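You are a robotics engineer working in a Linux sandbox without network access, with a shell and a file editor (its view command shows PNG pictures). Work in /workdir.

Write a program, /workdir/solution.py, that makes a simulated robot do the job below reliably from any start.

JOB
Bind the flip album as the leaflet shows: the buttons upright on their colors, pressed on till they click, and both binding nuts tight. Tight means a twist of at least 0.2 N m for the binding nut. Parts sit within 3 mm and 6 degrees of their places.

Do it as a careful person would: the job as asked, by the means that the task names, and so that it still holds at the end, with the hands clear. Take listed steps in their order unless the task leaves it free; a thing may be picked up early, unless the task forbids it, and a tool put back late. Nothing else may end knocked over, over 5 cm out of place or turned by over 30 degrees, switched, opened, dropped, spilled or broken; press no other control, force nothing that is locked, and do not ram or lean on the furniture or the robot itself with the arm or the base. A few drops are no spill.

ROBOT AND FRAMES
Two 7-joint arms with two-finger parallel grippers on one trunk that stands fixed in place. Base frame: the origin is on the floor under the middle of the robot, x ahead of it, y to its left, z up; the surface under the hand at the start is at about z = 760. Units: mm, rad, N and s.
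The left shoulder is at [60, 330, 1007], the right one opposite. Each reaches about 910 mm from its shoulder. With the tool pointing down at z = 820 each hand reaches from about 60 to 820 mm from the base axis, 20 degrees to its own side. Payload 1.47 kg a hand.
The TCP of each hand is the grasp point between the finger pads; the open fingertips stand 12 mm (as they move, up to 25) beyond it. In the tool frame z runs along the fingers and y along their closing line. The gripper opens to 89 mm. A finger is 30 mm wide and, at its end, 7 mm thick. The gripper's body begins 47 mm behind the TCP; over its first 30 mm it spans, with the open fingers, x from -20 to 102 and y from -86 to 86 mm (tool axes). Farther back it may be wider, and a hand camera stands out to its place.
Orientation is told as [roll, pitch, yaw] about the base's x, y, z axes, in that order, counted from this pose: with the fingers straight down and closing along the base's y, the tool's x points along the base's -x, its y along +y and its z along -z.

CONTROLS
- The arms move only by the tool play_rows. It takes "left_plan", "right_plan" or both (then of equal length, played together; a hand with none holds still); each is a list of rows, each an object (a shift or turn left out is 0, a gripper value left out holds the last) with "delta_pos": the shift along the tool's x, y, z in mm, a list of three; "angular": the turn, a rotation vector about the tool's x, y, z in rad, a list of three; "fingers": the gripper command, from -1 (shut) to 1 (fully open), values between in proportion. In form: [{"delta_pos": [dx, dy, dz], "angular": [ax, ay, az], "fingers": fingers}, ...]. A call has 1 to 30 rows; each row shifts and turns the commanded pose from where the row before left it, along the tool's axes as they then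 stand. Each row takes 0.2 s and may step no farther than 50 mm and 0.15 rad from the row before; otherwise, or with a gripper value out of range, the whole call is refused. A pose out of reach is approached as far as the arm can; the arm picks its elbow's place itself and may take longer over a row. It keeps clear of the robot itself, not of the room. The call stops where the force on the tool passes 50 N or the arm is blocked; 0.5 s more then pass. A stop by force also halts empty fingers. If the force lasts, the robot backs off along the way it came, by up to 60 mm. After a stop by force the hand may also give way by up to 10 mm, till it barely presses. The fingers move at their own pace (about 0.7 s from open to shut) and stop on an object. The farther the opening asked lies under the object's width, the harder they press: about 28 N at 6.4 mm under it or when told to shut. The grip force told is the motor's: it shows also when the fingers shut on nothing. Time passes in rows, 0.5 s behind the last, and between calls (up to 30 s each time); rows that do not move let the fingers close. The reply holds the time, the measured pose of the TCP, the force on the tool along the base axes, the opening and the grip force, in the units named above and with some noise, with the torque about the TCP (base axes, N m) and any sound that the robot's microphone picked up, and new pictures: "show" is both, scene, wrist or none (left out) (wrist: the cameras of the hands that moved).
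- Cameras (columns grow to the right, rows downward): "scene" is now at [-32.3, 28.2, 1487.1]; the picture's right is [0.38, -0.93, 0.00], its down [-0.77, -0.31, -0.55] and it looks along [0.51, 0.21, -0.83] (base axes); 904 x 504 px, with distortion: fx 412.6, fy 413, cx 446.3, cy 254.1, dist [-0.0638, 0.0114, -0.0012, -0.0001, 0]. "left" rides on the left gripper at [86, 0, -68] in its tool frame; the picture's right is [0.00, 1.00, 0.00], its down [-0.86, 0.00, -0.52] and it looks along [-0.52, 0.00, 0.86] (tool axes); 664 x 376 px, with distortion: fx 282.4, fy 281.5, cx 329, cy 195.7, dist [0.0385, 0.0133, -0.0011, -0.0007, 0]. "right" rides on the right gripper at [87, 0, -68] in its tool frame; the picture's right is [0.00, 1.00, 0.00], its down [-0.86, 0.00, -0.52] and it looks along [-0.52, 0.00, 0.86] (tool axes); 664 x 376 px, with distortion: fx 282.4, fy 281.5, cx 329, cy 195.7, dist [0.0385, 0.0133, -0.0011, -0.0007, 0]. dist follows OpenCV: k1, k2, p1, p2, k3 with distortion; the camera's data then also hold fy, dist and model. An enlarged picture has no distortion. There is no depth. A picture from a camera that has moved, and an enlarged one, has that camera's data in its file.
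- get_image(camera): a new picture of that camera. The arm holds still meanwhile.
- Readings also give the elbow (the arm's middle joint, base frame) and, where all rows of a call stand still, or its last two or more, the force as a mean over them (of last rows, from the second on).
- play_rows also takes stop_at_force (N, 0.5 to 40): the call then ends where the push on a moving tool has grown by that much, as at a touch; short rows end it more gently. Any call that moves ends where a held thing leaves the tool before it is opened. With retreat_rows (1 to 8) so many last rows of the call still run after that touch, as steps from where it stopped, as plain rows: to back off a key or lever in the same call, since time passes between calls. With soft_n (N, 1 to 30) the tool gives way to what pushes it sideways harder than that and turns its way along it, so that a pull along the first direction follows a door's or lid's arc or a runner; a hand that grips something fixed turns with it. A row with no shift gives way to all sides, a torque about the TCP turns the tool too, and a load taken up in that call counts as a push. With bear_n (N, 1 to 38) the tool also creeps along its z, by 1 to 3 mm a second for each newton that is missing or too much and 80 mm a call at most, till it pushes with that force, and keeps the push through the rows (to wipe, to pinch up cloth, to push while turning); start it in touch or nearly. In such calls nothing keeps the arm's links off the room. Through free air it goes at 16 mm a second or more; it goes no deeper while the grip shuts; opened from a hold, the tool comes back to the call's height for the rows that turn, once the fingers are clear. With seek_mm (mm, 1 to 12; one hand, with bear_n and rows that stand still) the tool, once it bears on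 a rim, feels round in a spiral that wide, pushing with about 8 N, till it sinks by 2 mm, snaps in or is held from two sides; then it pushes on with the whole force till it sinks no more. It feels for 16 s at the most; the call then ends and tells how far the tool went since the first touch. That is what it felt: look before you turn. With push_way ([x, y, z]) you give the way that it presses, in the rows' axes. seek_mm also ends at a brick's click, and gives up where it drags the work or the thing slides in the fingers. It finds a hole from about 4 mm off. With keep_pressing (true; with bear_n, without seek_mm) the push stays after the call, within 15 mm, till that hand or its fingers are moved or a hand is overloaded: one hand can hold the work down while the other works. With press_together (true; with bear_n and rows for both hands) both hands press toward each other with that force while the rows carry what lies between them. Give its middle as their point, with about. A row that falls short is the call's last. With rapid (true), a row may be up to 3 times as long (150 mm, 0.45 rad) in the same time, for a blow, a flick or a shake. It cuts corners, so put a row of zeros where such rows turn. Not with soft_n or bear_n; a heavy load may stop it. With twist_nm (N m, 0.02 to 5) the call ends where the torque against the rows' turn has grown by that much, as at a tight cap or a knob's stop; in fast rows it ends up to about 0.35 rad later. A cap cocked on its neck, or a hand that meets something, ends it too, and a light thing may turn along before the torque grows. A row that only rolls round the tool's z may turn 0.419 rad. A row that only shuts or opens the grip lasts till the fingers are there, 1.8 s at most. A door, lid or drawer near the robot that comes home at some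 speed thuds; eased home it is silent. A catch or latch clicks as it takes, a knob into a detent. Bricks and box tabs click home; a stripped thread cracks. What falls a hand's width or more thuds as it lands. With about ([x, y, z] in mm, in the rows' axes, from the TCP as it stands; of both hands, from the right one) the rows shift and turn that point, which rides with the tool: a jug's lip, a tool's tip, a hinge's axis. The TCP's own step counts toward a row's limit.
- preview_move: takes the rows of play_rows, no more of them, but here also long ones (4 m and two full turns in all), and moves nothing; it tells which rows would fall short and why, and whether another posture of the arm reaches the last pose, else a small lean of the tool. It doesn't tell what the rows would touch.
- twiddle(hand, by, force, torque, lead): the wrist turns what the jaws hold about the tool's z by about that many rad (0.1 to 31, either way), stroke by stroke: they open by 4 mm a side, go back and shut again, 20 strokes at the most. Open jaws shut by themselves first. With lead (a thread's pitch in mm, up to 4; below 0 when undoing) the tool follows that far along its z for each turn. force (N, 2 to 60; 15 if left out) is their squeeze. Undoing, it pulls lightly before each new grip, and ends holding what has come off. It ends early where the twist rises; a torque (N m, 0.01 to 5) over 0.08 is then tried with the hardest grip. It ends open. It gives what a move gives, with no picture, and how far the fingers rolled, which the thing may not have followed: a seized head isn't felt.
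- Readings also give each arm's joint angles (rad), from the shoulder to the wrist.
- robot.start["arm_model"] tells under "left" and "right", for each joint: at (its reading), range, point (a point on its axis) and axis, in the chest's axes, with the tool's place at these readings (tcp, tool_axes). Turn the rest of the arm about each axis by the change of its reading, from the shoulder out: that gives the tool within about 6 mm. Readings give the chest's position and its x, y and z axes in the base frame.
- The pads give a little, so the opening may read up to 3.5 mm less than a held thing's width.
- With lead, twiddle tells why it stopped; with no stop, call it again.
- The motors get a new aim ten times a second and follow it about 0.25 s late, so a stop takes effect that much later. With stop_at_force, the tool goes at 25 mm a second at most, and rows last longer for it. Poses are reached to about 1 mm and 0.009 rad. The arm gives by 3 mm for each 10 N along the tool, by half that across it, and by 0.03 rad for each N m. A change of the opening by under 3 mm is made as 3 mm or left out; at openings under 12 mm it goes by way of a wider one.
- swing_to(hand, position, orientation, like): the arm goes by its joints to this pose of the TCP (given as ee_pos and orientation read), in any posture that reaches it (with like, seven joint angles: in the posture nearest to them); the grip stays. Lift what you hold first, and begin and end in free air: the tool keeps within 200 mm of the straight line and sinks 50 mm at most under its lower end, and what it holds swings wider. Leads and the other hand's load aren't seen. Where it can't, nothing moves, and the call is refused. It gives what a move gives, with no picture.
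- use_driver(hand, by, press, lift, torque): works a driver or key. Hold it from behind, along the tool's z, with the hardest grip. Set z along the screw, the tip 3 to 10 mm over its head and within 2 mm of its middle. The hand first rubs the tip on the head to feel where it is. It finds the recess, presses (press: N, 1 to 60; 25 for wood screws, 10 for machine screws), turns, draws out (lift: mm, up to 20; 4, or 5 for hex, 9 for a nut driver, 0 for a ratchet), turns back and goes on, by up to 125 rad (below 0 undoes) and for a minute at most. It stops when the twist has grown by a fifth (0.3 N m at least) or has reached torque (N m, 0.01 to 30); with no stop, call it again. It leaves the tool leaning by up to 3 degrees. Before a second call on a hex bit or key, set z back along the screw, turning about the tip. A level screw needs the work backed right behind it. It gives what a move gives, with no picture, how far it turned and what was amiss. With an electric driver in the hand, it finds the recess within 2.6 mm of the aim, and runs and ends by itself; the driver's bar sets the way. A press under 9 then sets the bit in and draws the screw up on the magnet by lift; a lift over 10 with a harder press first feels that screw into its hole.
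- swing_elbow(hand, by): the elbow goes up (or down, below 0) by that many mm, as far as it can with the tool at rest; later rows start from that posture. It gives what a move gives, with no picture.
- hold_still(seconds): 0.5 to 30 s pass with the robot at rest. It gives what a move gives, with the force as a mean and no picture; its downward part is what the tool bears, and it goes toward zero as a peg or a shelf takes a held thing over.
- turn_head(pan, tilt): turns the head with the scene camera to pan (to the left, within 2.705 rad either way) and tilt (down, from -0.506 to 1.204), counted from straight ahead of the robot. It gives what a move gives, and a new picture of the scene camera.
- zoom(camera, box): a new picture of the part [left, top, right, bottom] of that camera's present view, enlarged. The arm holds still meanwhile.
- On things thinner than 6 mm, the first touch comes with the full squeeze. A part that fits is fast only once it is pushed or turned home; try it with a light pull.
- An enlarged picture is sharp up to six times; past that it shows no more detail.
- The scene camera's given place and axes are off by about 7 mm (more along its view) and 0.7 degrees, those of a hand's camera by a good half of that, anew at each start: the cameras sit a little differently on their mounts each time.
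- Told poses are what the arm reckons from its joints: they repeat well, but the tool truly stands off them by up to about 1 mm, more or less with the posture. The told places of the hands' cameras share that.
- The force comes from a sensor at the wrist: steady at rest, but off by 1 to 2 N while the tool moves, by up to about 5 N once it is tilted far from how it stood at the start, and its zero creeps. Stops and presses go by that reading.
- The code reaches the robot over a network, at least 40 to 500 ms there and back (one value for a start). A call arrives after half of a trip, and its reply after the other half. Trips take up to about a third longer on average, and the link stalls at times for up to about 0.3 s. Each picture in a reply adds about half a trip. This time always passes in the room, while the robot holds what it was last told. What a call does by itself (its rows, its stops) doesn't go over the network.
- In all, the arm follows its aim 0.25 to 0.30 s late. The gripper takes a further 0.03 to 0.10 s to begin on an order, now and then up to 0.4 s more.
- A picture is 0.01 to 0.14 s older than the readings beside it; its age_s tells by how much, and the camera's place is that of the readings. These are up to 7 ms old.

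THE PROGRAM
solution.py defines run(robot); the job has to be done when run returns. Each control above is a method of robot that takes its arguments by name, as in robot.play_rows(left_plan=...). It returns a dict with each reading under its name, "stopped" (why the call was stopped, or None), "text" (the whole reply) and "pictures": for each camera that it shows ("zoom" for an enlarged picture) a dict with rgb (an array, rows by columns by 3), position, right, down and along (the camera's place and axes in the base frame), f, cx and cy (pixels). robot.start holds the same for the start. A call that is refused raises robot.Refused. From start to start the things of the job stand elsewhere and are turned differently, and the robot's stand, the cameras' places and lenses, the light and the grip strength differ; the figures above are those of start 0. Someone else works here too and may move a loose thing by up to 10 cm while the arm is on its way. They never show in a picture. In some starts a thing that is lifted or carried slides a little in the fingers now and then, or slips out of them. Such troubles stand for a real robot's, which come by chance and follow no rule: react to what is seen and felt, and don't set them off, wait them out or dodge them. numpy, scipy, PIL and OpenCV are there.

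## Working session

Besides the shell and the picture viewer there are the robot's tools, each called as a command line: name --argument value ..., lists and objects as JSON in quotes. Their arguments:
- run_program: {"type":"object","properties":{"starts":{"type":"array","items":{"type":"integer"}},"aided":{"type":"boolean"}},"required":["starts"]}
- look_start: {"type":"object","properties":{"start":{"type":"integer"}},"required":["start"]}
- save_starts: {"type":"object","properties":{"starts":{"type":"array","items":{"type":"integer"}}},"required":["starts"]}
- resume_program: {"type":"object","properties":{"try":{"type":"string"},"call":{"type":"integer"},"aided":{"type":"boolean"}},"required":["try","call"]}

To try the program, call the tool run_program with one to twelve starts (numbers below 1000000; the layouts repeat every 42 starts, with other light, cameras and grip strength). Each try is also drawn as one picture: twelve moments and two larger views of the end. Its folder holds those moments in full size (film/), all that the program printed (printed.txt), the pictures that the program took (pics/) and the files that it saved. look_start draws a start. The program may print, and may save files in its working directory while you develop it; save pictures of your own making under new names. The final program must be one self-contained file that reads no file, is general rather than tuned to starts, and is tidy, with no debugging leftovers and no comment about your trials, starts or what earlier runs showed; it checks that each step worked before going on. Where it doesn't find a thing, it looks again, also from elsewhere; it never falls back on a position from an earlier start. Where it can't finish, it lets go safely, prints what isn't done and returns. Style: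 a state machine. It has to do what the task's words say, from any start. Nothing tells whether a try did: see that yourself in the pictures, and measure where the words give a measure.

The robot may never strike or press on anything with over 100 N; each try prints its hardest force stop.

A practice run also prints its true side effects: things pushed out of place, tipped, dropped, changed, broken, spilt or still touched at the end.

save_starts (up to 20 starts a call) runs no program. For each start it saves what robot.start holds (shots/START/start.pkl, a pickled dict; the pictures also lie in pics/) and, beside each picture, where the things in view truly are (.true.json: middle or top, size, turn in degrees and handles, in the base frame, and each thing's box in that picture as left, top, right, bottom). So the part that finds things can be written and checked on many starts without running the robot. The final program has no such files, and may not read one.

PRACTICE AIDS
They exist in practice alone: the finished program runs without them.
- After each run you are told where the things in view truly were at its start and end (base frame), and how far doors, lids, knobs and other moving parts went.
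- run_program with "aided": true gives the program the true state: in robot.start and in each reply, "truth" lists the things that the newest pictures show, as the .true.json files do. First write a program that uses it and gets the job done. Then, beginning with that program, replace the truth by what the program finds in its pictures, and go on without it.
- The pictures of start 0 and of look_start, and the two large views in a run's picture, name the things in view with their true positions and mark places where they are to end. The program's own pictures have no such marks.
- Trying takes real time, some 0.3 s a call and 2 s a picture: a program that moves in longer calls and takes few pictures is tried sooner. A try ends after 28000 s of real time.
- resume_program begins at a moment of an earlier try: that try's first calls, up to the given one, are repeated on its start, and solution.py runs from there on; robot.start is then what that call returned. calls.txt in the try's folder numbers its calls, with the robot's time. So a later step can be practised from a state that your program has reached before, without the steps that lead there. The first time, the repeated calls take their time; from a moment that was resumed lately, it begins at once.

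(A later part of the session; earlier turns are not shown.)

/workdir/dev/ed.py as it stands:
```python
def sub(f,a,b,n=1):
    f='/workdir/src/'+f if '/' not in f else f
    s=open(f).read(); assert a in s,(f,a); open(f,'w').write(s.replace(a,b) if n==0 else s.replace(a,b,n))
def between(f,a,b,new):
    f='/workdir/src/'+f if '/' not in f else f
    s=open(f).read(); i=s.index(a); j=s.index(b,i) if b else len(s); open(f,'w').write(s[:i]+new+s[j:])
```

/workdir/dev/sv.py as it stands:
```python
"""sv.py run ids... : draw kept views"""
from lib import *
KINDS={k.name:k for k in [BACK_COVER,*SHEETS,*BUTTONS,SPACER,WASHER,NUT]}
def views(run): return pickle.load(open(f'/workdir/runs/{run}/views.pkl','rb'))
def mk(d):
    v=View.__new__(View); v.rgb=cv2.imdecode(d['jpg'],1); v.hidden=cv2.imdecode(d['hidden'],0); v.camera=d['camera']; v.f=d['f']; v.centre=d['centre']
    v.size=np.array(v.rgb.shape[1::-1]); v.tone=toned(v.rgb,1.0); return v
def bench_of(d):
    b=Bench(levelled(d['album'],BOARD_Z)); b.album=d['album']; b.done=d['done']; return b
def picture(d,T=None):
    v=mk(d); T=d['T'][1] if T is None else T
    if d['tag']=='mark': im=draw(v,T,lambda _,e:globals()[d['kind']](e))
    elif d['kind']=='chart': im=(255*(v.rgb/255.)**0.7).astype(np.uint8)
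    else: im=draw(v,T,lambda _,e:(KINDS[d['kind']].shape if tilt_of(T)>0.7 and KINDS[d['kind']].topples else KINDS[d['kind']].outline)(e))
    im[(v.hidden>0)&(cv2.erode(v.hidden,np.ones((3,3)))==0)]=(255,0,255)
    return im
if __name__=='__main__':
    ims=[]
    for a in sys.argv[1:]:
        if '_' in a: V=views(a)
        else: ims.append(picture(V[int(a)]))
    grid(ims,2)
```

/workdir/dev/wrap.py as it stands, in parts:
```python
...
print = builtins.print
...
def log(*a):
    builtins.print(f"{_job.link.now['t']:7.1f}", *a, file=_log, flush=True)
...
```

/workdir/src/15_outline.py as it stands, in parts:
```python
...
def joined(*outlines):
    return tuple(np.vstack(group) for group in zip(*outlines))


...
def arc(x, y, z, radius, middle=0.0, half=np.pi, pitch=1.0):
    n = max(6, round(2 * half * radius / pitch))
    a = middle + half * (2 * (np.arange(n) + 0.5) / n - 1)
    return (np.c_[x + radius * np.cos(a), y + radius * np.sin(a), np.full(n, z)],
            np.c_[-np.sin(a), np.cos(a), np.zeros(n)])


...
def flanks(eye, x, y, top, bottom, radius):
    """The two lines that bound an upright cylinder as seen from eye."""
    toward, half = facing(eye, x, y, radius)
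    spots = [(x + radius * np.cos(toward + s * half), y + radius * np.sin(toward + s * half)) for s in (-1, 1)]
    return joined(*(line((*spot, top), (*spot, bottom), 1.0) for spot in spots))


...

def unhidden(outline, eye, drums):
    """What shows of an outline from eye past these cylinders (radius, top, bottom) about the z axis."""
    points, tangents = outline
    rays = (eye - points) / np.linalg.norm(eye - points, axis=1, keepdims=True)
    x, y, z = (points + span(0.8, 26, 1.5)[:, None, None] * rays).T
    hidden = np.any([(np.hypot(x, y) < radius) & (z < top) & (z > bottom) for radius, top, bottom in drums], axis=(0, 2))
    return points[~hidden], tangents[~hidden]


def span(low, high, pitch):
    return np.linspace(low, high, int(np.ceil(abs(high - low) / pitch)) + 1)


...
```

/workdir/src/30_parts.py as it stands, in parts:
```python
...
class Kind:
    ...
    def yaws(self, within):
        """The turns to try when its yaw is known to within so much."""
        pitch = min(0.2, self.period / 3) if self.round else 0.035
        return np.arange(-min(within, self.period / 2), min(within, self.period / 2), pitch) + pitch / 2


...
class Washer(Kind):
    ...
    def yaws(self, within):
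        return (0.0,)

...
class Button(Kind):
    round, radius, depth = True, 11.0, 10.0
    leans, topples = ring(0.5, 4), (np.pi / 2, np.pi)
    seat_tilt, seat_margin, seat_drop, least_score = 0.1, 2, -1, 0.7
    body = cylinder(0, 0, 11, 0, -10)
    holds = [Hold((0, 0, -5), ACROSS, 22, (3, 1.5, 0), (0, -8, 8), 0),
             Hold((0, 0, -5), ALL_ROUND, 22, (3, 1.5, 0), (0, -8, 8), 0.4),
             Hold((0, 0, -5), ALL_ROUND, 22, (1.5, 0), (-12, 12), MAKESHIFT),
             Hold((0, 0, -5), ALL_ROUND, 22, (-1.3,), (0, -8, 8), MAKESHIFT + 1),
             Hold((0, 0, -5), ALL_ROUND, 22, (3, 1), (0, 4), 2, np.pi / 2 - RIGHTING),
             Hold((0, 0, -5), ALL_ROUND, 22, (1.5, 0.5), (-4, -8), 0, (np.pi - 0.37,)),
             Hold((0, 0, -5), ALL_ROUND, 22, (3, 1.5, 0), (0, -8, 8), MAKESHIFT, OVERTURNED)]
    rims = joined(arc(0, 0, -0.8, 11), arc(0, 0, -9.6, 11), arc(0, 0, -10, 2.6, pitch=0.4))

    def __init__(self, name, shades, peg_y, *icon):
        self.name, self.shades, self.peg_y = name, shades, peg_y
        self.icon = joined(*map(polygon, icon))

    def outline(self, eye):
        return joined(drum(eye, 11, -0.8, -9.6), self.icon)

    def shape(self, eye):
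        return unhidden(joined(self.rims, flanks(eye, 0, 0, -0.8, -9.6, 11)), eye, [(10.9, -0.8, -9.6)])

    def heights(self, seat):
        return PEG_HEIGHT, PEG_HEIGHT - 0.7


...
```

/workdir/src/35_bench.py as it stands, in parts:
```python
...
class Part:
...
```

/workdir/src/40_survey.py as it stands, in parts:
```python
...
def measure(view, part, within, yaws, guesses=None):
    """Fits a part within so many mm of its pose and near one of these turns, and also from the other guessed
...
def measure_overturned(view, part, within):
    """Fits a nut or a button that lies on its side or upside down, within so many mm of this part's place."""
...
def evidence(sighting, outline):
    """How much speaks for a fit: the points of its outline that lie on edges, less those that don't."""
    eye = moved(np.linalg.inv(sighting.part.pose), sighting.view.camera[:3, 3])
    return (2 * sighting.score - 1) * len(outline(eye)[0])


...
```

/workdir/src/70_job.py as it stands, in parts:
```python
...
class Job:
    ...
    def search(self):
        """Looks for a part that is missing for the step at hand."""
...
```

```bash
cd /workdir; cat dev/o2.py; cat dev/wrap.py; cat dev/p4.py; cat dev/exp_flip.py
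```

```text
from sv import *
TRUE={'035_start15':dict(H=(18,19,79,89,91),T=(20,81,93,17),S=(90,),I=(80,92,99,105,143,149)),'035_start5':dict(S=(6,24),H=(10,)),'035_start2':dict(S=(6,26),I=(23,),L=(24,25)),'034_start15':dict(I=(95,96)),'033_start13':dict(I=(94,95,101))}
FALSE=(28,29,31,32,41,49,50,61,62,64,65,68,70,71,83,84,86,95,96,116,117,119,122)
D=[]
for run,g in TRUE.items():
    V=views(run)
    for lab,ids in g.items():
        for i in ids: D.append((lab,run[2:4]+run[9:]+'#'+str(i),mk(V[i]),Part(KINDS[V[i]['kind']],raised(V[i]['T'][0],-2.8*(run[2]!='5')))))
V=views('035_start15'); F=[(i,mk(V[i]),Part(KINDS[V[i]['kind']],V[i]['T'][0])) for i in FALSE]
def run(false=True):
    out=[]
    for lab,name,v,p in sorted(D,key=lambda d:(d[3].kind is NUT,d[0])):
        s=measure_loose(v,p,12); T=s.part.pose; e=moved(np.linalg.inv(T),v.camera[:3,3]); t=tilt_of(T)
        got='U' if t<0.7 else 'L' if t<1.25 else 'I' if t>2.5 else 'S' if lab=='S' else 'T' if e[2]>-5 else 'H'
        out.append(f'{p.kind.name[0]}{lab}{"" if got==lab else "!"+got} {s.score:.2f}')
    print(' '.join(out))
    if false: print('false',' '.join(f'{measure_loose(v,p,12).score:.2f}' for i,v,p in F))
if __name__=='__main__':
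    var=sys.argv[1]
    if var!='A':
        def hidden(points,eye,drums,steps):
            rays = (eye - points) / np.linalg.norm(eye - points, axis=1, keepdims=True)
            x, y, z = (points + steps[:, None, None] * rays).T
            return np.any([(np.hypot(x, y) < radius) & (z < top) & (z > bottom) for radius, top, bottom in drums], axis=(0, 2))
        st=np.r_[0.5,1,span(1.6,26,1.5)]
        def sil(o,eye,drums):
            k=~hidden(o[0],eye,drums,np.r_[st,-st]); return o[0][k],o[1][k]
        def bshape(self,eye):
            o=sil(joined(arc(0,0,0,10.2),arc(0,0,-0.8,11),arc(0,0,-9.6,11),arc(0,0,-10,10.6),flanks(eye,0,0,-0.8,-9.6,11)),eye,[(10.93,-0.8,-9.6),(10.15,0,-10)])
            return joined(o,arc(0,0,-9.2,2.7,pitch=0.5)) if eye[2]<-25 else o
        def nshape(self,eye):
            o=sil(joined(self.rims,flanks(eye,0,0,-1,-8.2,12.5),flanks(eye,0,0,-9,-18,6)),eye,[(12,-1,-8.2),(11,0,-9),(5.9,-9,-18)])
            return joined(o,arc(0,0,-18,4.05,pitch=0.7),arc(0,0,-18,6,pitch=0.7)) if eye[2]<-30 else o
        Button.shape,Nut.shape=bshape,nshape
    run()


# ================================================================ development wrapper
import pickle, time, traceback, builtins
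print = builtins.print
np.set_printoptions(precision=2, suppress=True, linewidth=220)
_log = open('log.txt', 'w')
_job = None
_views = []
def log(*a):
    builtins.print(f"{_job.link.now['t']:7.1f}", *a, file=_log, flush=True)
def desc(T): return f'{T[:3,3]} yaw {np.degrees(yaw_of(T)):.1f} lean {np.round(np.degrees(lean_of(T)[:2]),1)}'
def truth_of(part):
    n = part.kind.name
    tt = [t for t in (_job.link.now.get('truth') or []) if t['name'].split()[0] == n.split()[0] or n in t['name']]
    if not tt: return ''
    c = part.middle + (part.pose[:3, 2] * 3 if 'page' in n else part.pose[:3, 2] * 2.2 if 'cover' in n else 0)
    t = min(tt, key=lambda t: np.linalg.norm(c - t['centre']))
    return f"| err {c - t['centre']} true yaw {t['yaw']} tilt {t['tilt']}"
def keep(tag, view, kind, T):
    _views.append(dict(tag=tag, t=_job.link.now['t'], jpg=cv2.imencode('.png', view.rgb)[1], camera=view.camera, f=view.f, centre=view.centre,
                       hidden=cv2.imencode('.png', view.hidden)[1], kind=kind, T=T, done=_job.bench.done, album=_job.bench.album, truth=_job.link.now.get('truth'), tool=_job.hand.pose, opening=_job.hand.opening))
_measure, _find_album, _sightings, _find_mark = measure, find_album, sightings, find_mark
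_quiet = [False]
def measure(view, part, *a, **k):
    s = _measure(view, part, *a, **k)
    if not _quiet[0]:
        d = np.linalg.inv(part.pose) @ s.part.pose
        log(f'   measure#{len(_views)}', part.kind.name, f'{s.score:.2f}', 'shift', s.part.pose[:3, 3] - part.pose[:3, 3], f'turn {np.degrees(turn_of(d))}', desc(s.part.pose), truth_of(s.part))
        keep('measure', view, part.kind.name, (part.pose, s.part.pose))
    return s
_measure_loose = measure_loose
def measure_loose(view, part, within):
    q, _quiet[0] = _quiet[0], True
    try: s = _measure_loose(view, part, within)
    finally: _quiet[0] = q
    if not q:
        log(f'   measure#{len(_views)}', part.kind.name, f'{s.score:.2f}', 'shift', s.part.middle - part.middle, f'tilt {np.degrees(tilt_of(s.part.pose)):.0f}', desc(s.part.pose), truth_of(s.part))
        keep('measure', view, part.kind.name, (part.pose, s.part.pose))
    return s
def find_mark(hand, outline, T, *within):
    global locate
    l0 = locate
    def l1(view, *a, **k):
        o = l0(view, *a, **k)
        log(f'   mark#{len(_views)} {o[1]:.2f} shift', o[0][:3, 3] - T[:3, 3]); keep('mark', view, outline.__name__, (T, o[0])); return o
    locate = l1
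    try: return _find_mark(hand, outline, T, *within)
    finally: locate = l0
def find_album(hand, bench, within):
    T = _find_album(hand, bench, within)
    log('   album shift', T[:3, 3] - bench.album[:3, 3], desc(T))
    return T
_refine = refine
def refine(views, outline, T, spread, reaches):
    o = _refine(views, outline, T, spread, reaches)
    if tuple(reaches) == (0.8, 0.5, 0.3):
        k = _job.hand.load.kind
        log(f'   holes#{len(_views)} {o[1]:.2f} shift', o[0][:3, 3] - T[:3, 3], 'turn', np.degrees(turn_of(np.linalg.inv(T) @ o[0])), truth_of(Part(k, o[0])))
        for v in views: keep('holes', v, k.name, (T, o[0]))
    return o
def sightings(charts, wanted, known):
    _quiet[0] = True
    try: out = _sightings(charts, wanted, known)
    finally: _quiet[0] = False
    log(f'   sightings#{len(_views)}', len(out), 'of', sum(wanted.values()), 'missing', [k.name for k in wanted - Counter(s.part.kind for s in out)])
    for s in out:
        if len(out) < 6 or s.part.kind.round: log('      ', s.part.kind.name, f'{s.score:.2f}', desc(np.linalg.inv(_job.bench.board) @ s.part.pose), f'tilt {np.degrees(tilt_of(s.part.pose)):.0f}')
    for c in charts: keep('chart', c.view, 'chart', (c.relief.board, c.frame))
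    return out
def run(robot):
    global _job, print
    job = _job = Job(robot)
    call = job.link.call
    ncalls = [0]
    def logged(control, **k):
        r = call(control, **k); ncalls[0] += 1
        h = next((n for n in ('left', 'right') if n + '_plan' in k or k.get('hand') == n), None)
        if h:
            log(f'      c{ncalls[0]}', control[:4], h[0], len(k.get(h + '_plan', [])), k.get('stop_at_force', k.get('twist_nm', '')), np.array(r[h + '_ee_pos']), np.array(r[h + '_orientation']), 'F', np.array(r[h + '_ft_force']), 'w', r[h + '_gripper_width'], r[h + '_grasp_force'],
                r.get('heard') or '', f"q {np.round(r[h + '_joint angles'], 1)}" if len(k.get(h + '_plan', [])) > 10 or control == 'swing_elbow' else '', f"Tz {r[h + '_torque'][2]}" if job.bench and job.bench.done > 15 else '', r.get('fingers rolled', ''), (r['stopped'] or '')[:110])
        return r
    job.link.call = logged
    def traced(name):
        f = getattr(job, name)
        def g():
            log(name.upper(), f'step {job.bench.done if job.bench else -1} (after call {ncalls[0]})')
            t0 = time.process_time()
            try: nxt = f()
            except Setback as e:
                log('!! SETBACK', e); raise
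            if name == 'choose' and job.plan and job.bench.done < 18:
                p = job.plan; g_ = p.grasp
                log('   plan', p.part.kind.name, g_.hand.name, 'binds' if p.binds else 'RELAY', 'gap', g_.gap, 'w', g_.width, 'G', desc(g_.tool @ DOWN), 'tool', desc(p.part.pose @ g_.tool @ DOWN), 'goal', desc(p.goal), f'cpu {time.process_time()-t0:.1f}')
            if name == 'calibrate': pass
            return nxt
        return g
    for name in 'survey register choose look pick carry unload slide set_down align insert press push start_nut tighten let_go check search recover give_up finish'.split():
        if hasattr(job, name): setattr(job, name, traced(name))
    print_ = print
    print = lambda *a: None if str(a[0]).startswith('Setback') else print_(*a)
    try: job.run()
    except Exception:
        log(traceback.format_exc()); print(traceback.format_exc()[-600:])
    log('END', job.bench and job.bench.done)
    pickle.dump(_views, open('views.pkl', 'wb'))
from p0 import *
rng=np.random.default_rng(int(sys.argv[1]))
for it in range(int(sys.argv[2])):
    job=setup(0); b=job.bench
    dx,dy=rng.choice([-50,0,50,100,150]),rng.choice([-200,-100,-50,0,50])
    b.move(level(dx,dy,0))
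    nut=rng.random()<0.6
    advance(job,16+rng.integers(2) if nut else 10+rng.integers(4)); k=b.seat().kind
    b.loose=[p for p in b.loose if len(p.kind.riser)]
    mode=rng.choice(['table','board']); side=rng.choice([0,0,0,2,2,3]) ; yaw=rng.uniform(-np.pi,np.pi)
    along=rng.uniform(-100,100) if side==3 else rng.uniform(-400,360)
    tilt=rng.choice(k.topples)
    A=pose(turn=(0,tilt,0))@level(0,0,k.depth/2); A=raised(A,-moved(A,k.body)[:,2].min())
    if mode=='table': T=level(0,0,0,side*np.pi/2)@level(BOARD_HALF[side%2]+14+rng.uniform(0,10),along,-6,yaw)@A
    else: T=level(rng.uniform(-110,110),rng.uniform(-400,360),0,yaw)@A
    part=Part(k,b.board@T)
    if b.relief().room(part.body,3 if mode=='board' else 0)<-0.5: continue
    out=f'{k.name[:4]} {dx} {dy} {mode} {T[:2,3].round()} t{np.degrees(tilt):.0f}:'
    for n in range(7):
        b.loose.append(part); part.seen_by=list(job.hands)
        t0=time.time(); plan=next(filter(None,job.plans([part])),None); dt=time.time()-t0
        b.loose.remove(part)
        if plan is None: out+=f' NONE({dt:.0f}s)'; break
        if plan.part is not part: out+=' OTHER'; break
        if plan.binds: out+=' binds'; break
        g=plan.grasp; h=moved(plan.goal,k.body)[:,2].min()-BOARD_Z
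        out+=f' {g.hand.name[0]}[w{g.width:.0f} a{tool_tilt(part.pose@g.tool):.2f} b{tool_tilt(plan.goal@g.tool):.2f} r{g.hand.roll(plan.goal@g.tool):.1f} d{h:.0f} {(np.linalg.inv(b.board)@plan.goal)[:2,3].round()} t{np.degrees(tilt_of(plan.goal)):.0f} {dt:.0f}s]'
        part=Part(k,raised(plan.goal,-h))
    print(out,flush=True)

# ---- experiment: overturn parts, then right them
_reg, _laid, _choose = Job.register, laid_down, Job.choose
def flip(job, part, pitch, angle):
    global laid_down
    kind = part.kind; holds = kind.holds
    centre, width = holds[0].centre, holds[0].width
    log('FLIP', kind.name, pitch, angle)
    def laid(kind, grasp):
        T = pose(turn=angle * grasp.tool[:3, 1]); return raised(T, -moved(T, kind.body)[:, 2].min())
    try:
        job.part, job.plan = part, None
        job.look()
        for rep in range(2):
            kind.holds = [Hold(centre, ALL_ROUND, width, (3, 1.5, 0.5), (0, -4, 4, -8), 0, (pitch,))]; grips.cache_clear(); laid_down = laid
            planner = Planner(job.bench, job.hands, [], part)
            planner.leads_on = lambda T: moved(np.linalg.inv(job.bench.board), T[:3, 3])[0] < 10 and abs(moved(np.linalg.inv(job.bench.board), T[:3, 3])[1]) > 0
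            job.plan = planner.relay(planner.grasps(part.pose, False)) or planner.relay(planner.grasps(part.pose, False), False)
            if job.plan is None: log('no plan'); return None
            if job.plan.grasp.hand in part.seen_by: break
            job.look()
        p = job.plan; log('   plan', p.grasp.hand.name, 'tool', desc(p.part.pose @ p.grasp.tool @ DOWN), 'goal', desc(p.goal @ p.grasp.tool @ DOWN))
        job.pick(); job.carry(); job.set_down(); job.relays = 0; job.bench.clutter = []
        return job.bench.loose[-1]
    except Setback as e:
        log('!! flip setback', e); job.withdraw()
        if job.hand.load: job.hand.release()
    finally:
        kind.holds = holds; grips.cache_clear(); laid_down = _laid
_todo = []
def _register(self):
    nxt = _reg(self); b = self.bench
    near = lambda k: sorted((p for p in b.loose if p.kind is k), key=lambda p: abs(moved(np.linalg.inv(b.board), p.middle)[0]))
    nuts = near(NUT); out = []
    for part, script in ((nuts[0], ((-0.5, np.pi / 2), (-0.5 - np.pi / 2, np.pi))), (nuts[-1], ((-0.4, 0.9),)),
                         (near(BUTTONS[0])[0], ((-0.37, np.pi / 2), (-0.5 - np.pi / 2, np.pi))), (near(BUTTONS[3])[0], ((-0.37, np.pi / 2),))):
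        kind = part.kind
        for pitch, angle in script:
            if part is not None and (tilt_of(part.pose) < 2): part = flip(self, part, pitch, angle)
    for p in [p for p in b.loose if p.kind in (NUT, BUTTONS[0], BUTTONS[3])]:
        log('FORGET', p.kind.name, p.middle, np.degrees(tilt_of(p.pose)).round(), np.linalg.inv(b.board)[:2] @ [*p.middle, 1]); b.loose.remove(p)
    self.park()
    for y in (-240, -120, 0, 120, 240):
        sightings([self.hand_chart(0, y, np.pi / 2)], Counter({NUT: 2, BUTTONS[0]: 1, BUTTONS[3]: 1}), b.loose)
    _todo.extend([BUTTONS[0], BUTTONS[3], NUT, NUT])
    next_one(self)
    return nxt
_done = []
def next_one(self):
    self.begin_step()
    if not _todo: self.bench.done = len(STEPS); return
    kind = _todo.pop(0); self.bench.done = [s.kind for s in STEPS].index(kind) + (kind is NUT and not _todo)
def choose_(self):
    nxt = _choose(self)
    if self.bench.done < len(STEPS) and self.plan and self.plan.binds and self.part.seen_by:
        log('RIGHTED', self.part.kind.name, desc(self.part.pose))
        self.part.kind = type(self.part.kind).__new__(type(self.part.kind)); self.part.kind.__dict__.update(self.bench.seat().kind.__dict__)
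        next_one(self); return self.choose
    return nxt
Job.register, Job.choose = _register, choose_
Job.give_up = lambda self: (next_one(self), self.choose)[1]
```

```bash
cd /workdir; cat dev/ed.py; cat dev/sv.py; PYTHONPATH=dev python - <<'E'
from ed import *
between('src/15_outline.py','def unhidden(','def span(','''def unhidden(outline, eye, drums, ways=(1,)):
    """What shows of an outline from eye past these cylinders (radius, top, bottom) about the z axis.
    With ways (1, -1), what stands in front of them is left out as well: their silhouette remains."""
    points, tangents = outline
    rays = (eye - points) / np.linalg.norm(eye - points, axis=1, keepdims=True)
    x, y, z = (points + np.outer(ways, np.r_[0.6, span(1.3, 26, 1.5)]).reshape(-1, 1, 1) * rays).T
    hidden = np.any([(np.hypot(x, y) < radius) & (z < top) & (z > bottom) for radius, top, bottom in drums], axis=(0, 2))
    return points[~hidden], tangents[~hidden]


''')
sub('src/30_parts.py',"    rims = joined(arc(0, 0, -0.8, 11), arc(0, 0, -9.6, 11), arc(0, 0, -10, 2.6, pitch=0.4))\n",
"    rims = joined(*(arc(0, 0, z, radius) for z, radius in ((0, 10.2), (-0.8, 11), (-9.6, 11), (-10, 10.6))))\n")
sub('src/30_parts.py',"""        return unhidden(joined(self.rims, flanks(eye, 0, 0, -0.8, -9.6, 11)), eye, [(10.9, -0.8, -9.6)])
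""","""        silhouette = unhidden(joined(self.rims, flanks(eye, 0, 0, -0.8, -9.6, 11)), eye,
                              [(10.93, -0.8, -9.6), (10.15, 0, -10)], (1, -1))
        return joined(silhouette, arc(0, 0, -9.2, 2.7, pitch=0.5)) if eye[2] < -25 else silhouette
""")
E
sed -n '/^def unhidden/,/^def lattice/p' src/15_outline.py; ./build.sh; cd dev; export OMP_NUM_THREADS=1; time python o2.py A
```

```text
def sub(f,a,b,n=1):
    f='/workdir/src/'+f if '/' not in f else f
    s=open(f).read(); assert a in s,(f,a); open(f,'w').write(s.replace(a,b) if n==0 else s.replace(a,b,n))
def between(f,a,b,new):
    f='/workdir/src/'+f if '/' not in f else f
    s=open(f).read(); i=s.index(a); j=s.index(b,i) if b else len(s); open(f,'w').write(s[:i]+new+s[j:])
"""sv.py run ids... : draw kept views"""
from lib import *
KINDS={k.name:k for k in [BACK_COVER,*SHEETS,*BUTTONS,SPACER,WASHER,NUT]}
def views(run): return pickle.load(open(f'/workdir/runs/{run}/views.pkl','rb'))
def mk(d):
    v=View.__new__(View); v.rgb=cv2.imdecode(d['jpg'],1); v.hidden=cv2.imdecode(d['hidden'],0); v.camera=d['camera']; v.f=d['f']; v.centre=d['centre']
    v.size=np.array(v.rgb.shape[1::-1]); v.tone=toned(v.rgb,1.0); return v
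def bench_of(d):
    b=Bench(levelled(d['album'],BOARD_Z)); b.album=d['album']; b.done=d['done']; return b
def picture(d,T=None):
    v=mk(d); T=d['T'][1] if T is None else T
    if d['tag']=='mark': im=draw(v,T,lambda _,e:globals()[d['kind']](e))
    elif d['kind']=='chart': im=(255*(v.rgb/255.)**0.7).astype(np.uint8)
    else: im=draw(v,T,lambda _,e:(KINDS[d['kind']].shape if tilt_of(T)>0.7 and KINDS[d['kind']].topples else KINDS[d['kind']].outline)(e))
    im[(v.hidden>0)&(cv2.erode(v.hidden,np.ones((3,3)))==0)]=(255,0,255)
    return im
if __name__=='__main__':
    ims=[]
    for a in sys.argv[1:]:
        if '_' in a: V=views(a)
        else: ims.append(picture(V[int(a)]))
    grid(ims,2)
def unhidden(outline, eye, drums, ways=(1,)):
    """What shows of an outline from eye past these cylinders (radius, top, bottom) about the z axis.
    With ways (1, -1), what stands in front of them is left out as well: their silhouette remains."""
    points, tangents = outline
    rays = (eye - points) / np.linalg.norm(eye - points, axis=1, keepdims=True)
    x, y, z = (points + np.outer(ways, np.r_[0.6, span(1.3, 26, 1.5)]).reshape(-1, 1, 1) * rays).T
    hidden = np.any([(np.hypot(x, y) < radius) & (z < top) & (z > bottom) for radius, top, bottom in drums], axis=(0, 2))
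    return points[~hidden], tangents[~hidden]


def span(low, high, pitch):
    return np.linspace(low, high, int(np.ceil(abs(high - low) / pitch)) + 1)


def lattice(xs, ys, zs):
pH 0.82 pH 0.77 pH!T 0.79 bH 0.79 bH 0.75 pH 0.84 pI 0.95 bI 0.92 bS 0.59 pT 0.91 pT 0.81 bT 0.83 pT!H 0.67 nI 0.81 nI 0.76 nI 0.85 nI 0.78 nI 0.74 nI 0.72 nI 0.78 nI 0.74 nI 0.76 nI 0.72 nL 0.69 nL 0.81 nS 0.69 nS 0.78 nS 0.69 nS 0.75
false 0.29 0.38 0.37 0.47 0.28 0.47 0.36 0.34 0.40 0.54 0.45 0.40 0.48 0.48 0.28 0.32 0.30 0.29 0.32 0.43 0.48 0.44 0.45
real	0m54.512s
user	0m53.781s
sys	0m0.692s
```

```bash
cd /workdir/dev; cat > o3.py <<'E'
from sv import *
import re,glob,os
for r in sys.argv[1:]:
  for d in sorted(glob.glob(f'/workdir/runs/{r}_start*')):
    run=os.path.basename(d); V=views(run); state=None; out=[]
    for l in open(d+'/log.txt'):
        w=l.split()
        if len(w)>1 and w[1].isupper() and w[1].isalpha(): state=w[1]
        m=re.search(r'measure#(\d+) (\w+ button|nut) ([\d.]+)',l)
        if m and state=='LOOK':
            i=int(m[1]); k=KINDS[V[i]['kind']]; v=mk(V[i]); p=Part(k,V[i]['T'][0])
            up=measure(v,p,12,k.yaws(np.pi)); ov=measure_overturned(v,p,18)
            eu,eo=evidence(up,k.outline),evidence(ov,k.shape)
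            out.append(f"{k.name[0]}#{i} {up.score:.2f}/{ov.score:.2f} {eu:.0f}/{eo:.0f}{'!!' if eo>eu else ''}")
    print(run,' | '.join(out),flush=True)
E
export OMP_NUM_THREADS=1; (python o3.py 033 > /tmp/a.txt &  python o3.py 034 > /tmp/b.txt; wait); cat /tmp/a.txt /tmp/b.txt
```

```text
033_start11 p#55 0.92/0.77 167/68 | g#59 0.85/0.61 130/27 | c#63 0.93/0.43 180/-18 | b#67 0.92/0.68 160/47 | n#85 0.87/0.36 85/-45 | n#90 0.68/0.33 42/-54
033_start12 p#56 0.98/0.51 193/4 | g#60 0.92/0.68 156/45 | g#61 0.95/0.69 167/49 | c#65 0.95/0.73 191/58 | b#73 0.98/0.41 183/-23 | b#74 0.96/0.76 173/66 | n#88 0.79/0.36 68/-45 | n#93 0.85/0.39 82/-35
033_start13 p#58 0.97/0.47 189/-8 | g#62 0.96/0.71 170/52 | g#63 0.95/0.70 167/50 | c#67 0.96/0.74 196/60 | b#71 0.99/0.47 183/-6 | n#85 0.76/0.34 61/-52 | n#87 0.78/0.34 65/-49 | n#92 0.90/0.47 94/-19 | n#94 0.45/0.73 -10/129!! | n#95 0.45/0.76 -11/141!! | n#101 0.49/0.72 -2/123!!
033_start17 p#79 0.95/0.66 178/41 | p#80 0.98/0.74 190/61 | g#84 0.99/0.52 181/6 | c#88 0.94/0.74 184/60 | b#92 0.96/0.73 172/58 | n#106 0.80/0.37 69/-39 | n#111 0.77/0.34 63/-45 | n#112 0.79/0.37 67/-40
033_start3 p#55 0.97/0.75 187/64 | g#59 0.95/0.80 167/79 | g#60 0.95/0.69 168/49 | c#64 0.98/0.76 201/69 | c#65 0.92/0.68 178/46 | b#69 0.94/0.70 166/49 | n#86 0.82/0.33 74/-53 | n#91 0.83/0.44 76/-20
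033_start4 p#58 0.98/0.78 192/72 | g#62 0.96/0.76 170/68 | g#63 0.96/0.70 169/51 | c#67 0.90/0.61 170/28 | b#71 0.98/0.77 180/67 | n#85 0.83/0.42 78/-44 | n#93 0.91/0.45 94/-28 | n#94 0.04/0.05 -108/-148 | n#95 0.05/0.04 -104/-143 | n#97 0.83/0.43 76/-39
033_start49 p#58 0.99/0.43 196/-17 | p#59 0.98/0.77 190/68 | g#63 0.87/0.53 137/6 | c#67 0.95/0.76 191/65 | b#71 0.99/0.60 185/27 | b#72 0.96/0.76 175/66 | n#86 0.77/0.35 64/-43 | n#87 0.74/0.40 57/-28 | n#92 0.84/0.36 80/-40
033_start6 p#55 0.95/0.76 177/65 | g#59 0.97/0.49 174/-4 | c#66 0.94/0.76 186/66 | b#70 0.74/0.50 91/-1 | b#71 0.96/0.71 173/54 | n#85 0.84/0.48 79/-9 | n#90 0.87/0.47 86/-18
034_start10 p#58 0.96/0.76 184/67 | g#62 0.94/0.67 165/43 | c#66 0.98/0.78 204/70 | b#70 0.96/0.73 175/58 | n#84 0.82/0.40 75/-33 | n#89 0.88/0.44 88/-31 | n#90 0.89/0.34 90/-46 | n#91 0.85/0.33 82/-48 | n#92 0.82/0.37 74/-40 | n#93 0.88/0.36 88/-42 | n#94 0.88/0.45 89/-30 | n#95 0.87/0.35 86/-45 | n#96 0.90/0.32 94/-51 | n#97 0.91/0.43 94/-37 | n#98 0.88/0.35 88/-45 | n#99 0.89/0.42 91/-46 | n#100 0.89/0.33 91/-55 | n#101 0.89/0.36 92/-45
034_start14 p#55 0.96/0.73 182/57 | p#56 0.97/0.76 187/66 | g#60 0.99/0.72 180/56 | c#64 0.96/0.57 197/19 | b#68 0.98/0.75 181/63 | n#82 0.83/0.47 76/-15 | n#87 0.78/0.36 66/-43
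034_start15 p#56 0.99/0.74 197/52 | p#57 0.95/0.73 181/57 | g#61 0.92/0.67 157/43 | c#65 0.96/0.75 195/63 | b#69 0.98/0.78 182/71 | n#83 0.79/0.38 68/-37 | n#88 0.48/0.71 -5/116!! | n#89 0.56/0.80 15/166!! | n#95 0.52/0.73 4/126!! | n#96 0.53/0.78 7/152!! | n#102 0.54/0.70 8/111!! | n#103 0.55/0.77 12/149!! | n#109 0.51/0.73 1/129!! | n#110 0.55/0.79 11/157!! | n#116 0.54/0.70 8/111!! | n#117 0.53/0.79 8/158!! | n#123 0.54/0.72 8/122!! | n#124 0.45/0.78 -12/152!! | n#130 0.50/0.70 0/113!! | n#131 0.60/0.77 24/151!! | n#137 0.51/0.71 2/120!! | n#138 0.55/0.78 12/153!! | n#144 0.50/0.71 -0/117!! | n#145 0.56/0.77 14/149!! | n#151 0.50/0.71 -1/119!! | n#152 0.56/0.79 14/161!! | n#158 0.51/0.71 2/118!! | n#159 0.62/0.78 27/157!! | n#165 0.47/0.71 -7/117!! | n#166 0.48/0.80 -4/166!! | n#172 0.50/0.73 -1/126!! | n#173 0.56/0.79 13/159!!
034_start16 p#59 0.96/0.50 184/-1 | g#63 0.91/0.69 153/49 | c#67 0.93/0.75 180/66 | c#68 0.97/0.40 199/-25 | c#69 0.96/0.70 192/49 | b#73 0.99/0.49 184/-3 | n#87 0.86/0.43 84/-39 | n#92 0.82/0.37 73/-39
034_start18 p#57 0.94/0.69 174/47 | g#61 0.97/0.78 175/77 | g#62 0.93/0.57 157/17 | c#66 0.98/0.78 204/69 | b#70 0.99/0.77 185/70 | b#71 0.93/0.69 162/47 | n#87 0.78/0.39 65/-37 | n#92 0.82/0.35 75/-47
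034_start19 p#67 0.97/0.77 186/69 | g#71 0.94/0.64 163/36 | c#75 0.98/0.76 204/69 | c#76 0.86/0.56 150/15 | b#80 0.99/0.59 185/23 | b#81 0.94/0.67 167/42 | n#95 0.88/0.43 87/-40 | n#100 0.93/0.41 100/-29
034_start59 p#62 0.96/0.68 184/47 | p#63 0.98/0.65 192/38 | g#67 0.99/0.58 181/20 | c#71 0.94/0.72 185/55 | b#75 0.96/0.74 172/60 | n#89 0.86/0.39 82/-33 | n#94 0.79/0.42 67/-25 | n#95 0.82/0.39 75/-34
034_start8 p#58 0.95/0.75 180/63 | g#62 0.95/0.69 167/49 | c#66 0.89/0.63 163/32 | b#70 0.83/0.50 125/1 | b#71 0.95/0.73 170/56 | n#85 0.77/0.39 64/-31 | n#90 0.55/0.34 12/-52
```

```bash
cd /workdir/dev; export OMP_NUM_THREADS=1; cat p0.py | head -40; (timeout 560 python p4.py 1 24 > /tmp/a.txt &  timeout 560 python p4.py 2 24 > /tmp/b.txt; wait); cat /tmp/a.txt /tmp/b.txt
```

```text
from lib import *
class R:
    start=pickle.load(open('/workdir/shots/0/start.pkl','rb'))
KINDS={k.name:k for k in [BACK_COVER,*SHEETS,*BUTTONS,SPACER,WASHER,NUT]}
import os
def setup(s):
    job=Job(R)
    if not os.path.exists(f'/tmp/bench{s}.pkl'):
        vs,B,tr=pickle.load(open(f'/tmp/head{s}.pkl','rb'))
        job.bench=b=Bench(B); L=[]
        for g in sightings(job.head_charts(vs,B),b.wanted(),b.bound()):
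            _,part,view=g
            if len(part.kind.riser):
                b.risers.append(Part(part.kind, view.slid(levelled(part.pose), RISER_Z + part.kind.depth))); b.loose.append(b.risers[-1])
            else: b.loose.append(settled(g,b.relief(),15))
        pickle.dump((B,[(p.kind.name,p.pose) for p in b.loose]),open(f'/tmp/bench{s}.pkl','wb'))
    B,L=pickle.load(open(f'/tmp/bench{s}.pkl','rb'))
    job.bench=b=Bench(B)
    for n,T in L:
        b.loose.append(Part(KINDS[n],T))
        if len(KINDS[n].riser): b.risers.append(b.loose[-1])
    return job
def advance(job,step):
    b=job.bench
    while b.done<step:
        k=b.seat().kind; b.loose.remove(next(p for p in b.loose if p.kind is k)); b.done+=1
if __name__=='__main__':
    for s in (0,1,2,3,5,6,7,9,11,12,13,17):
        job=setup(s); b=job.bench
        print(s,np.round(b.board[:2,3]),' | '.join(f'{p.kind.name[:3]} {np.round(moved(np.linalg.inv(b.board),p.pose[:3,3])).astype(int)} t{np.degrees(tilt_of(p.pose)):.0f}' for p in b.loose if not len(p.kind.riser)).replace('  ',' '))
pump 50 -50 table [-137.   78.] t180: l[w22 a0.37 b1.20 r1.6 d7 [  10. -120.] t90 1s] l[w22 a0.50 b1.07 r-1.7 d9 [80. 30.] t0 1s] binds
nut 0 -50 table [ -34. -427.] t180: l[w12 a0.50 b1.07 r-1.7 d1 [80. 15.] t90 1s] l[w25 a0.50 b1.07 r-1.7 d2 [80. 30.] t0 1s] binds
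nut -50 -100 table [ 133. -209.] t90: NONE(0s)
nut 0 50 table [136.  75.] t90: NONE(0s)
nut 50 -200 table [139. 254.] t56: NONE(0s)
nut 100 0 board [ 73. 263.] t56: l[w25 a0.30 b0.75 r-2.1 d0 [-80. -75.] t0 1s] binds
nut 0 -50 table [  76. -424.] t90: r[w25 a0.00 b0.00 r0.9 d0 [ 80. -30.] t90 1s] l[w25 a0.50 b1.07 r-1.7 d2 [80. 30.] t0 1s] binds
bat  50 -100 board [ 87. -79.] t180: l[w22 a0.37 b1.20 r1.6 d7 [  10. -120.] t90 1s] l[w22 a0.50 b1.07 r-1.6 d9 [80. 30.] t0 1s] binds
nut 50 -50 board [  35. -213.] t180: l[w12 a0.50 b1.07 r-1.7 d1 [80. 15.] t90 1s] l[w25 a0.50 b1.07 r-1.7 d2 [80. 30.] t0 1s] binds
nut -50 0 table [-130.   87.] t56: l[w25 a0.30 b0.75 r-1.7 d0 [-80. -75.] t0 1s] binds
nut 0 -100 table [-129.  205.] t180: l[w12 a0.50 b1.07 r1.9 d1 [  30. -120.] t90 1s] l[w25 a0.50 b1.07 r1.6 d2 [-80. -75.] t0 1s] binds
cat  0 -50 board [ -81. -247.] t90: l[w22 a0.50 b1.07 r-1.7 d6 [80. 30.] t0 1s] binds
nut 50 -100 table [  57. -418.] t90: r[w25 a0.00 b0.00 r1.0 d0 [ 80. -30.] t90 1s] l[w25 a0.50 b1.07 r-1.6 d2 [80. 30.] t0 1s] binds
nut 100 0 board [  -3. -238.] t180: l[w12 a0.50 b1.07 r-1.8 d1 [80. 15.] t90 1s] l[w25 a0.50 b1.07 r-1.8 d2 [80. 30.] t0 1s] binds
nut 50 -50 board [ -23. -216.] t56: l[w25 a0.01 b0.97 r-1.7 d1 [80. 30.] t0 1s] binds
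nut -50 50 board [-39. -91.] t90: l[w25 a0.00 b0.00 r1.9 d0 [ 80. -30.] t90 1s] l[w25 a0.50 b1.07 r-1.9 d2 [80. 30.] t0 1s] binds
nut 100 -50 table [-133. -169.] t180: l[w12 a0.50 b1.07 r-1.7 d1 [80. 15.] t90 1s] l[w25 a0.50 b1.07 r-1.7 d2 [80. 30.] t0 1s] binds
ghos 150 50 table [140. -16.] t90: NONE(0s)
nut 150 0 board [ -84. -238.] t90: l[w25 a0.50 b1.07 r-1.7 d2 [80. 30.] t0 1s] binds
ghos 50 50 board [ 21. 255.] t180: l[w22 a0.37 b1.20 r1.5 d7 [  10. -120.] t90 1s] l[w22 a0.50 b1.07 r-1.9 d9 [80. 30.] t0 1s] binds
nut -50 -100 table [-137. -282.] t180: l[w12 a0.50 b1.07 r1.5 d1 [  20. -120.] t90 1s] l[w25 a0.50 b1.07 r1.7 d2 [-80. -75.] t0 1s] binds
bat  50 -100 board [ -72. -262.] t180: l[w22 a0.37 b1.20 r1.6 d7 [  10. -120.] t90 1s] l[w22 a0.50 b1.07 r-1.6 d9 [80. 30.] t0 1s] binds
nut 100 0 table [ -10. -424.] t180: l[w12 a0.50 b1.07 r-1.8 d1 [80. 15.] t90 1s] l[w25 a0.50 b1.07 r-1.8 d2 [80. 30.] t0 1s] binds
nut 100 0 board [  1. 333.] t180: l[w12 a0.50 b1.07 r2.0 d1 [ 80. -30.] t90 1s] l[w25 a0.50 b1.07 r2.0 d2 [ 80. -45.] t0 1s] binds
bat  50 -100 board [  64. -395.] t90: r[w22 a0.50 b1.07 r1.5 d6 [  10. -120.] t0 1s] binds
nut -50 -100 board [ -19. -161.] t56: l[w25 a0.30 b0.75 r-1.6 d0 [-80. -75.] t0 1s] binds
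nut 0 -200 table [-122.  288.] t90: l[w25 a0.00 b0.00 r-0.9 d0 [ 80. -30.] t90 1s] r[w25 a0.60 b0.97 r1.5 d1 [ 80. -30.] t0 1s] binds
nut 100 -50 board [-103. -237.] t56: l[w25 a0.23 b0.75 r-1.7 d0 [-80. -75.] t0 1s] binds
cat  150 -50 table [  32. -433.] t90: r[w22 a0.50 b1.07 r1.5 d6 [  50. -150.] t0 1s] binds
ghos 150 50 table [-131.  335.] t180: l[w22 a0.37 b1.20 r1.6 d7 [  10. -120.] t90 1s] l[w22 a0.50 b1.07 r1.9 d9 [ 80. -45.] t0 1s] binds
nut -50 0 table [-136.  -16.] t180: l[w12 a0.50 b1.07 r-1.6 d1 [80. 30.] t90 1s] l[w25 a0.50 b1.07 r-1.6 d2 [80. 45.] t0 1s] binds
ghos 50 -50 board [ 13. 142.] t180: l[w22 a0.37 b1.20 r1.6 d7 [  10. -120.] t90 1s] l[w22 a0.50 b1.07 r-1.7 d9 [80. 30.] t0 1s] binds
nut 100 -200 table [-128. -289.] t56: r[w25 a0.38 b0.60 r1.4 d0 [ 80. -30.] t0 1s] binds
nut 50 -100 table [-138. -336.] t180: l[w12 a0.50 b1.07 r-1.6 d1 [80. 15.] t90 1s] l[w25 a0.50 b1.07 r-1.6 d2 [80. 30.] t0 1s] binds
cat  100 -100 table [134. -43.] t180: NONE(0s)
ghos 50 0 board [ 12. 326.] t90: l[w22 a0.50 b1.07 r-1.8 d6 [80. 30.] t0 1s] binds
ghos 150 0 board [-45.  90.] t90: l[w22 a0.00 b0.00 r1.8 d0 [80.  0.] t90 1s] l[w22 a0.50 b1.07 r-1.8 d9 [80. 30.] t0 1s] binds
```

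```bash
cd /workdir; cat dev/sum.py; python dev/sum.py 034; python dev/sum.py 033; ls runs/034_start8
```

```text
import sys,glob,re
run=sys.argv[1]
for d in sorted(glob.glob(f'/workdir/runs/{run}_start*'),key=lambda d:int(d.split('start')[-1])):
    try: L=open(d+'/log.txt').read().split('\n')
    except Exception: print(d,'no log'); continue
    step=0; out=[]
    for l in L:
        m=re.search(r' step (-?\d+)',l)
        if m: step=int(m[1])
        if 'SETBACK' in l: out.append(f"{l.split()[0]}/{step}:{l.split('SETBACK')[1][:60]}")
        if 'Error' in l: out.append(l[:100])
    print(d.split('_')[-1],[l.strip() for l in L if ' END' in l],len(out),' |'.join(out[:int(sys.argv[2]) if len(sys.argv)>2 else 8]))
start8 ['1191.5 END 18'] 1 112.2/1: the green page did not go on
start10 ['1099.4 END 17'] 13 979.6/17: the fingers met something over the nut |986.4/17: the fingers met something over the nut |993.2/17: the fingers met something over the nut |999.5/17: the fingers met something over the nut |1014.0/17: the fingers met something over the nut |1029.0/17: the fingers met something over the nut |1036.5/17: the fingers met something over the nut |1051.2/17: the fingers met something over the nut
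start14 ['1221.7 END 18'] 0 
start15 ['1593.3 END 17'] 13 1126.0/17: the nut is not where it was seen |1162.4/17: the nut is not where it was seen |1202.2/17: the nut is not where it was seen |1239.4/17: the nut is not where it was seen |1279.5/17: there is no way to pick up the nut |1316.5/17: there is no way to pick up the nut |1355.4/17: there is no way to pick up the nut |1392.4/17: the nut is not where it was seen
start16 ['1194.3 END 18'] 0 
start18 ['1274.6 END 18'] 1 192.3/3: the cream page slipped out of the fingers
start19 ['1217.7 END 18'] 3 156.1/2: the spacer did not go on |222.2/3: the cream page did not go on |404.2/7: the orange page did not go on
start59 ['1314.9 END 18'] 2 138.1/1: the green page did not go on |455.9/7: the orange page did not go on
start3 ['1081.1 END 18'] 1 631.4/14: the washer did not go on
start4 ['1169.3 END 18'] 4 379.1/8: the spacer did not go on |745.5/16: the nut did not go on |942.3/17: the fingers did not get hold of the nut |949.5/17: the nut is not where it was seen
start6 ['1128.8 END 18'] 1 947.2/17: the nut did not go on
start11 ['1124.2 END 18'] 1 678.0/15: the washer did not go on
start12 ['1430.3 END 18'] 0 
start13 ['1405.6 END 17'] 9 846.3/16: the nut slipped out of the fingers |1126.0/17: the nut slipped out of the fingers |1154.9/17: the nut is not where it was seen |1213.5/17: the nut did not go on |1235.8/17: the nut did not go on |1256.7/17: the nut did not go on |1330.8/17: the nut is not in its place |1374.2/17: the nut is nowhere to be seen
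start17 ['1657.8 END 18'] 8 537.3/8: the spacer did not go on |566.2/8: the spacer did not go on |595.5/8: the spacer did not go on |625.3/8: the spacer did not go on |654.7/8: the spacer did not go on |683.8/8: the spacer did not go on |713.8/8: the spacer did not go on |743.4/8: the spacer did not go on
start49 ['1229.2 END 18'] 0 
calls.txt
film
film.png
log.txt
pics
printed.txt
solution.py
views.pkl
```

```bash
cd /workdir; cat > dev/yaw.py <<'E'
import sys,glob,re
for r in sys.argv[1:]:
  for d in sorted(glob.glob(f'/workdir/runs/{r}_start*')):
    state=None; out=[]; ay=0
    for l in open(d+'/log.txt'):
        w=l.split()
        if len(w)>1 and w[1].isupper() and w[1].isalpha(): state=w[1]
        m=re.search(r'measure#(\d+) (\w+) button ([\d.]+) .*turn \[\s*(\S+)\s+(\S+)\s+(\S+?)\s*\].* yaw (\S+) lean',l)
        if m and state=='CHECK':
            t=re.search(r'true yaw (\S+)',l)
            out.append(f"{m[2][0]} {m[3]} off {float(m[6]):.1f} e {(float(m[7])-float(t[1])+180)%360-180 if t else 0:.1f}")
    print(d.split('/')[-1],' | '.join(out))
E
python dev/yaw.py 033 034
```

```text
033_start11 p 0.89 off 0.1 e 90.2 | g 0.86 off 0.6 e 90.6 | c 0.92 off 0.1 e 90.1 | b 0.93 off -0.3 e 89.8
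033_start12 p 0.92 off -0.1 e 89.8 | g 0.93 off 0.1 e 90.0 | c 0.92 off 0.1 e 90.0 | b 0.93 off -0.3 e 89.6
033_start13 p 0.94 off 0.0 e 90.3 | g 0.93 off 0.2 e 90.5 | c 0.91 off -0.1 e 90.2 | b 0.94 off 0.2 e 90.5
033_start17 p 0.95 off -0.3 e 89.7 | g 0.86 off 0.1 e 90.0 | c 0.91 off -0.2 e 89.7 | b 0.93 off -0.1 e 89.8
033_start3 p 0.96 off -0.4 e 90.5 | g 0.95 off 0.1 e 89.9 | c 0.93 off 1.4 e 90.2 | b 0.95 off 0.0 e 89.8
033_start4 p 0.94 off -0.0 e 89.8 | g 0.94 off -0.1 e 89.8 | c 0.92 off 0.2 e 90.1 | b 0.93 off -0.1 e 89.7
033_start49 p 0.87 off 0.0 e 90.0 | g 0.92 off 0.3 e 90.3 | c 0.91 off -0.3 e 89.7 | b 0.94 off -0.1 e 89.9
033_start6 p 0.94 off 0.1 e 89.6 | g 0.81 off -1.1 e 90.5 | g 0.91 off -1.2 e 90.3 | g 0.79 off -1.1 e 90.5 | g 0.90 off -1.2 e 90.4 | c 0.92 off -0.1 e 89.4 | b 0.95 off 0.5 e 90.0
034_start10 p 0.90 off 0.1 e 90.4 | g 0.94 off -0.1 e 90.2 | c 0.91 off -0.2 e 90.1 | b 0.94 off -0.1 e 90.2
034_start14 p 0.94 off -0.0 e 89.9 | g 0.90 off -0.8 e 90.2 | c 0.92 off -0.1 e 89.9 | b 0.95 off -1.2 e 89.8
034_start15 p 0.93 off -0.7 e 89.7 | g 0.92 off 0.5 e 89.8 | c 0.91 off -0.6 e 89.8 | b 0.95 off -0.0 e 90.3
034_start16 p 0.93 off -0.7 e 90.5 | g 0.89 off -0.1 e 90.2 | c 0.94 off 0.3 e 89.6 | b 0.95 off 0.5 e 89.7
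034_start18 p 0.94 off 0.0 e 90.0 | g 0.90 off -0.1 e 90.0 | c 0.94 off -0.1 e 89.9 | b 0.40 off 2.3 e 67.3 | b 0.35 off 11.1 e 76.2 | b 0.57 off -3.3 e 61.7
034_start19 p 0.96 off -0.2 e 90.0 | g 0.94 off -0.2 e 90.0 | c 0.92 off -0.1 e 90.1 | b 0.95 off 0.3 e 90.5
034_start59 p 0.95 off -0.1 e 90.1 | g 0.83 off 0.2 e 90.4 | c 0.92 off 0.4 e 89.6 | b 0.95 off -0.6 e 89.6
034_start8 p 0.96 off 0.2 e 90.5 | g 0.93 off -0.1 e 90.2 | c 0.91 off 0.1 e 90.3 | b 0.92 off 0.2 e 90.5
```

```bash
cd /workdir; grep -n -A12 'PRESS step 11' runs/034_start8/log.txt | cut -c1-220 | head -30; grep -n "" runs/034_start8/calls.txt | sed -n '1,5p'
```

```text
479:  542.8 PRESS step 11 (after call 328)
480-  545.8       c329 play l 11 25.5 [463.4 243.9 846.4] [ 0.   -0.02  1.57] F [-3.8 -0.8 11.6] w 22.1 17.9 snap q [-0.3  0.   0.5]   
481-  546.7       c330 play l 1  [463.1 244.  846.8] [ 0.01 -0.02  1.57] F [0.  0.1 3.4] w 22.1 17.9     
482-  547.7       c331 play l 1  [463.  244.  846.9] [ 0.01 -0.02  1.58] F [0.2 0.1 1.3] w 22.1 18.0     
483-  547.7 LET_GO step 11 (after call 331)
484-  549.0       c332 play l 1  [463.  244.  846.9] [ 0.01 -0.02  1.58] F [0.1 0.2 0.7] w 25.8 0.2     
485-  550.6       c333 play l 4  [462.7 244.1 876.4] [ 0.01 -0.02  1.58] F [0.3 0.  0.2] w 25.8 0.0     
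486-  550.6 CHECK step 11 (after call 333)
487-  552.2       c334 play l 4  [462.6 265.1 941.1] [0.   0.   1.58] F [-0.1 -0.2  0.3] w 70.4 0.0     
488-  552.2    measure#65 ghost button 0.93 shift [ 0.01 -0.59  0.88] turn [-0.23  0.06 -0.07] [462.54 244.26 831.78] yaw 0.2 lean [-0.2  0.1] | err [-0.47 -0.76  0.78] true yaw -90.0 tilt 0
489-  552.2 CHOOSE step 12 (after call 335)
490-  552.2    plan cat button left binds gap 12 w 22 G [-2.55 -9.51 17.71] yaw -105.0 lean [ 4.4 -1.2] tool [554.18 182.24 793.75] yaw 49.4 lean [-3.5  3. ] goal [462.65 216.85 830.9 ] yaw 0.3 lean [0. 0.] cpu 0.3
491-  552.2 LOOK step 12 (after call 335)
1:1 3.3 s play_rows
2:2 4.6 s swing_to
3:3 8.0 s play_rows
4:4 9.1 s swing_to
5:5 9.3 s get_image
```

```bash
cd /workdir; cp solution.py /tmp/keep.py; cat > solution.py <<'E'
import numpy as np
def run(robot):
    def show(tag, r):
        print(tag, r['left_ee_pos'], r['left_orientation'], r['left_ft_force'], r['left_torque'], r['left_gripper_width'], r['stopped'], r.get('heard'),
              [(t['name'], t['yaw']) for t in r.get('truth') or [] if 'ghost' in t['name'] or 'front' in t['name']])
    show('start', robot.start)
    for k in range(6):
        show(k, robot.play_rows(left_plan=[{'angular': [0, 0, 0.04]}], show='wrist'))
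    show('open', robot.play_rows(left_plan=[{'fingers': -0.3}]))
    show('up', robot.play_rows(left_plan=[{'delta_pos': [0, 0, -20]}] * 3, show='wrist'))
E
```

```text
(no output)
```

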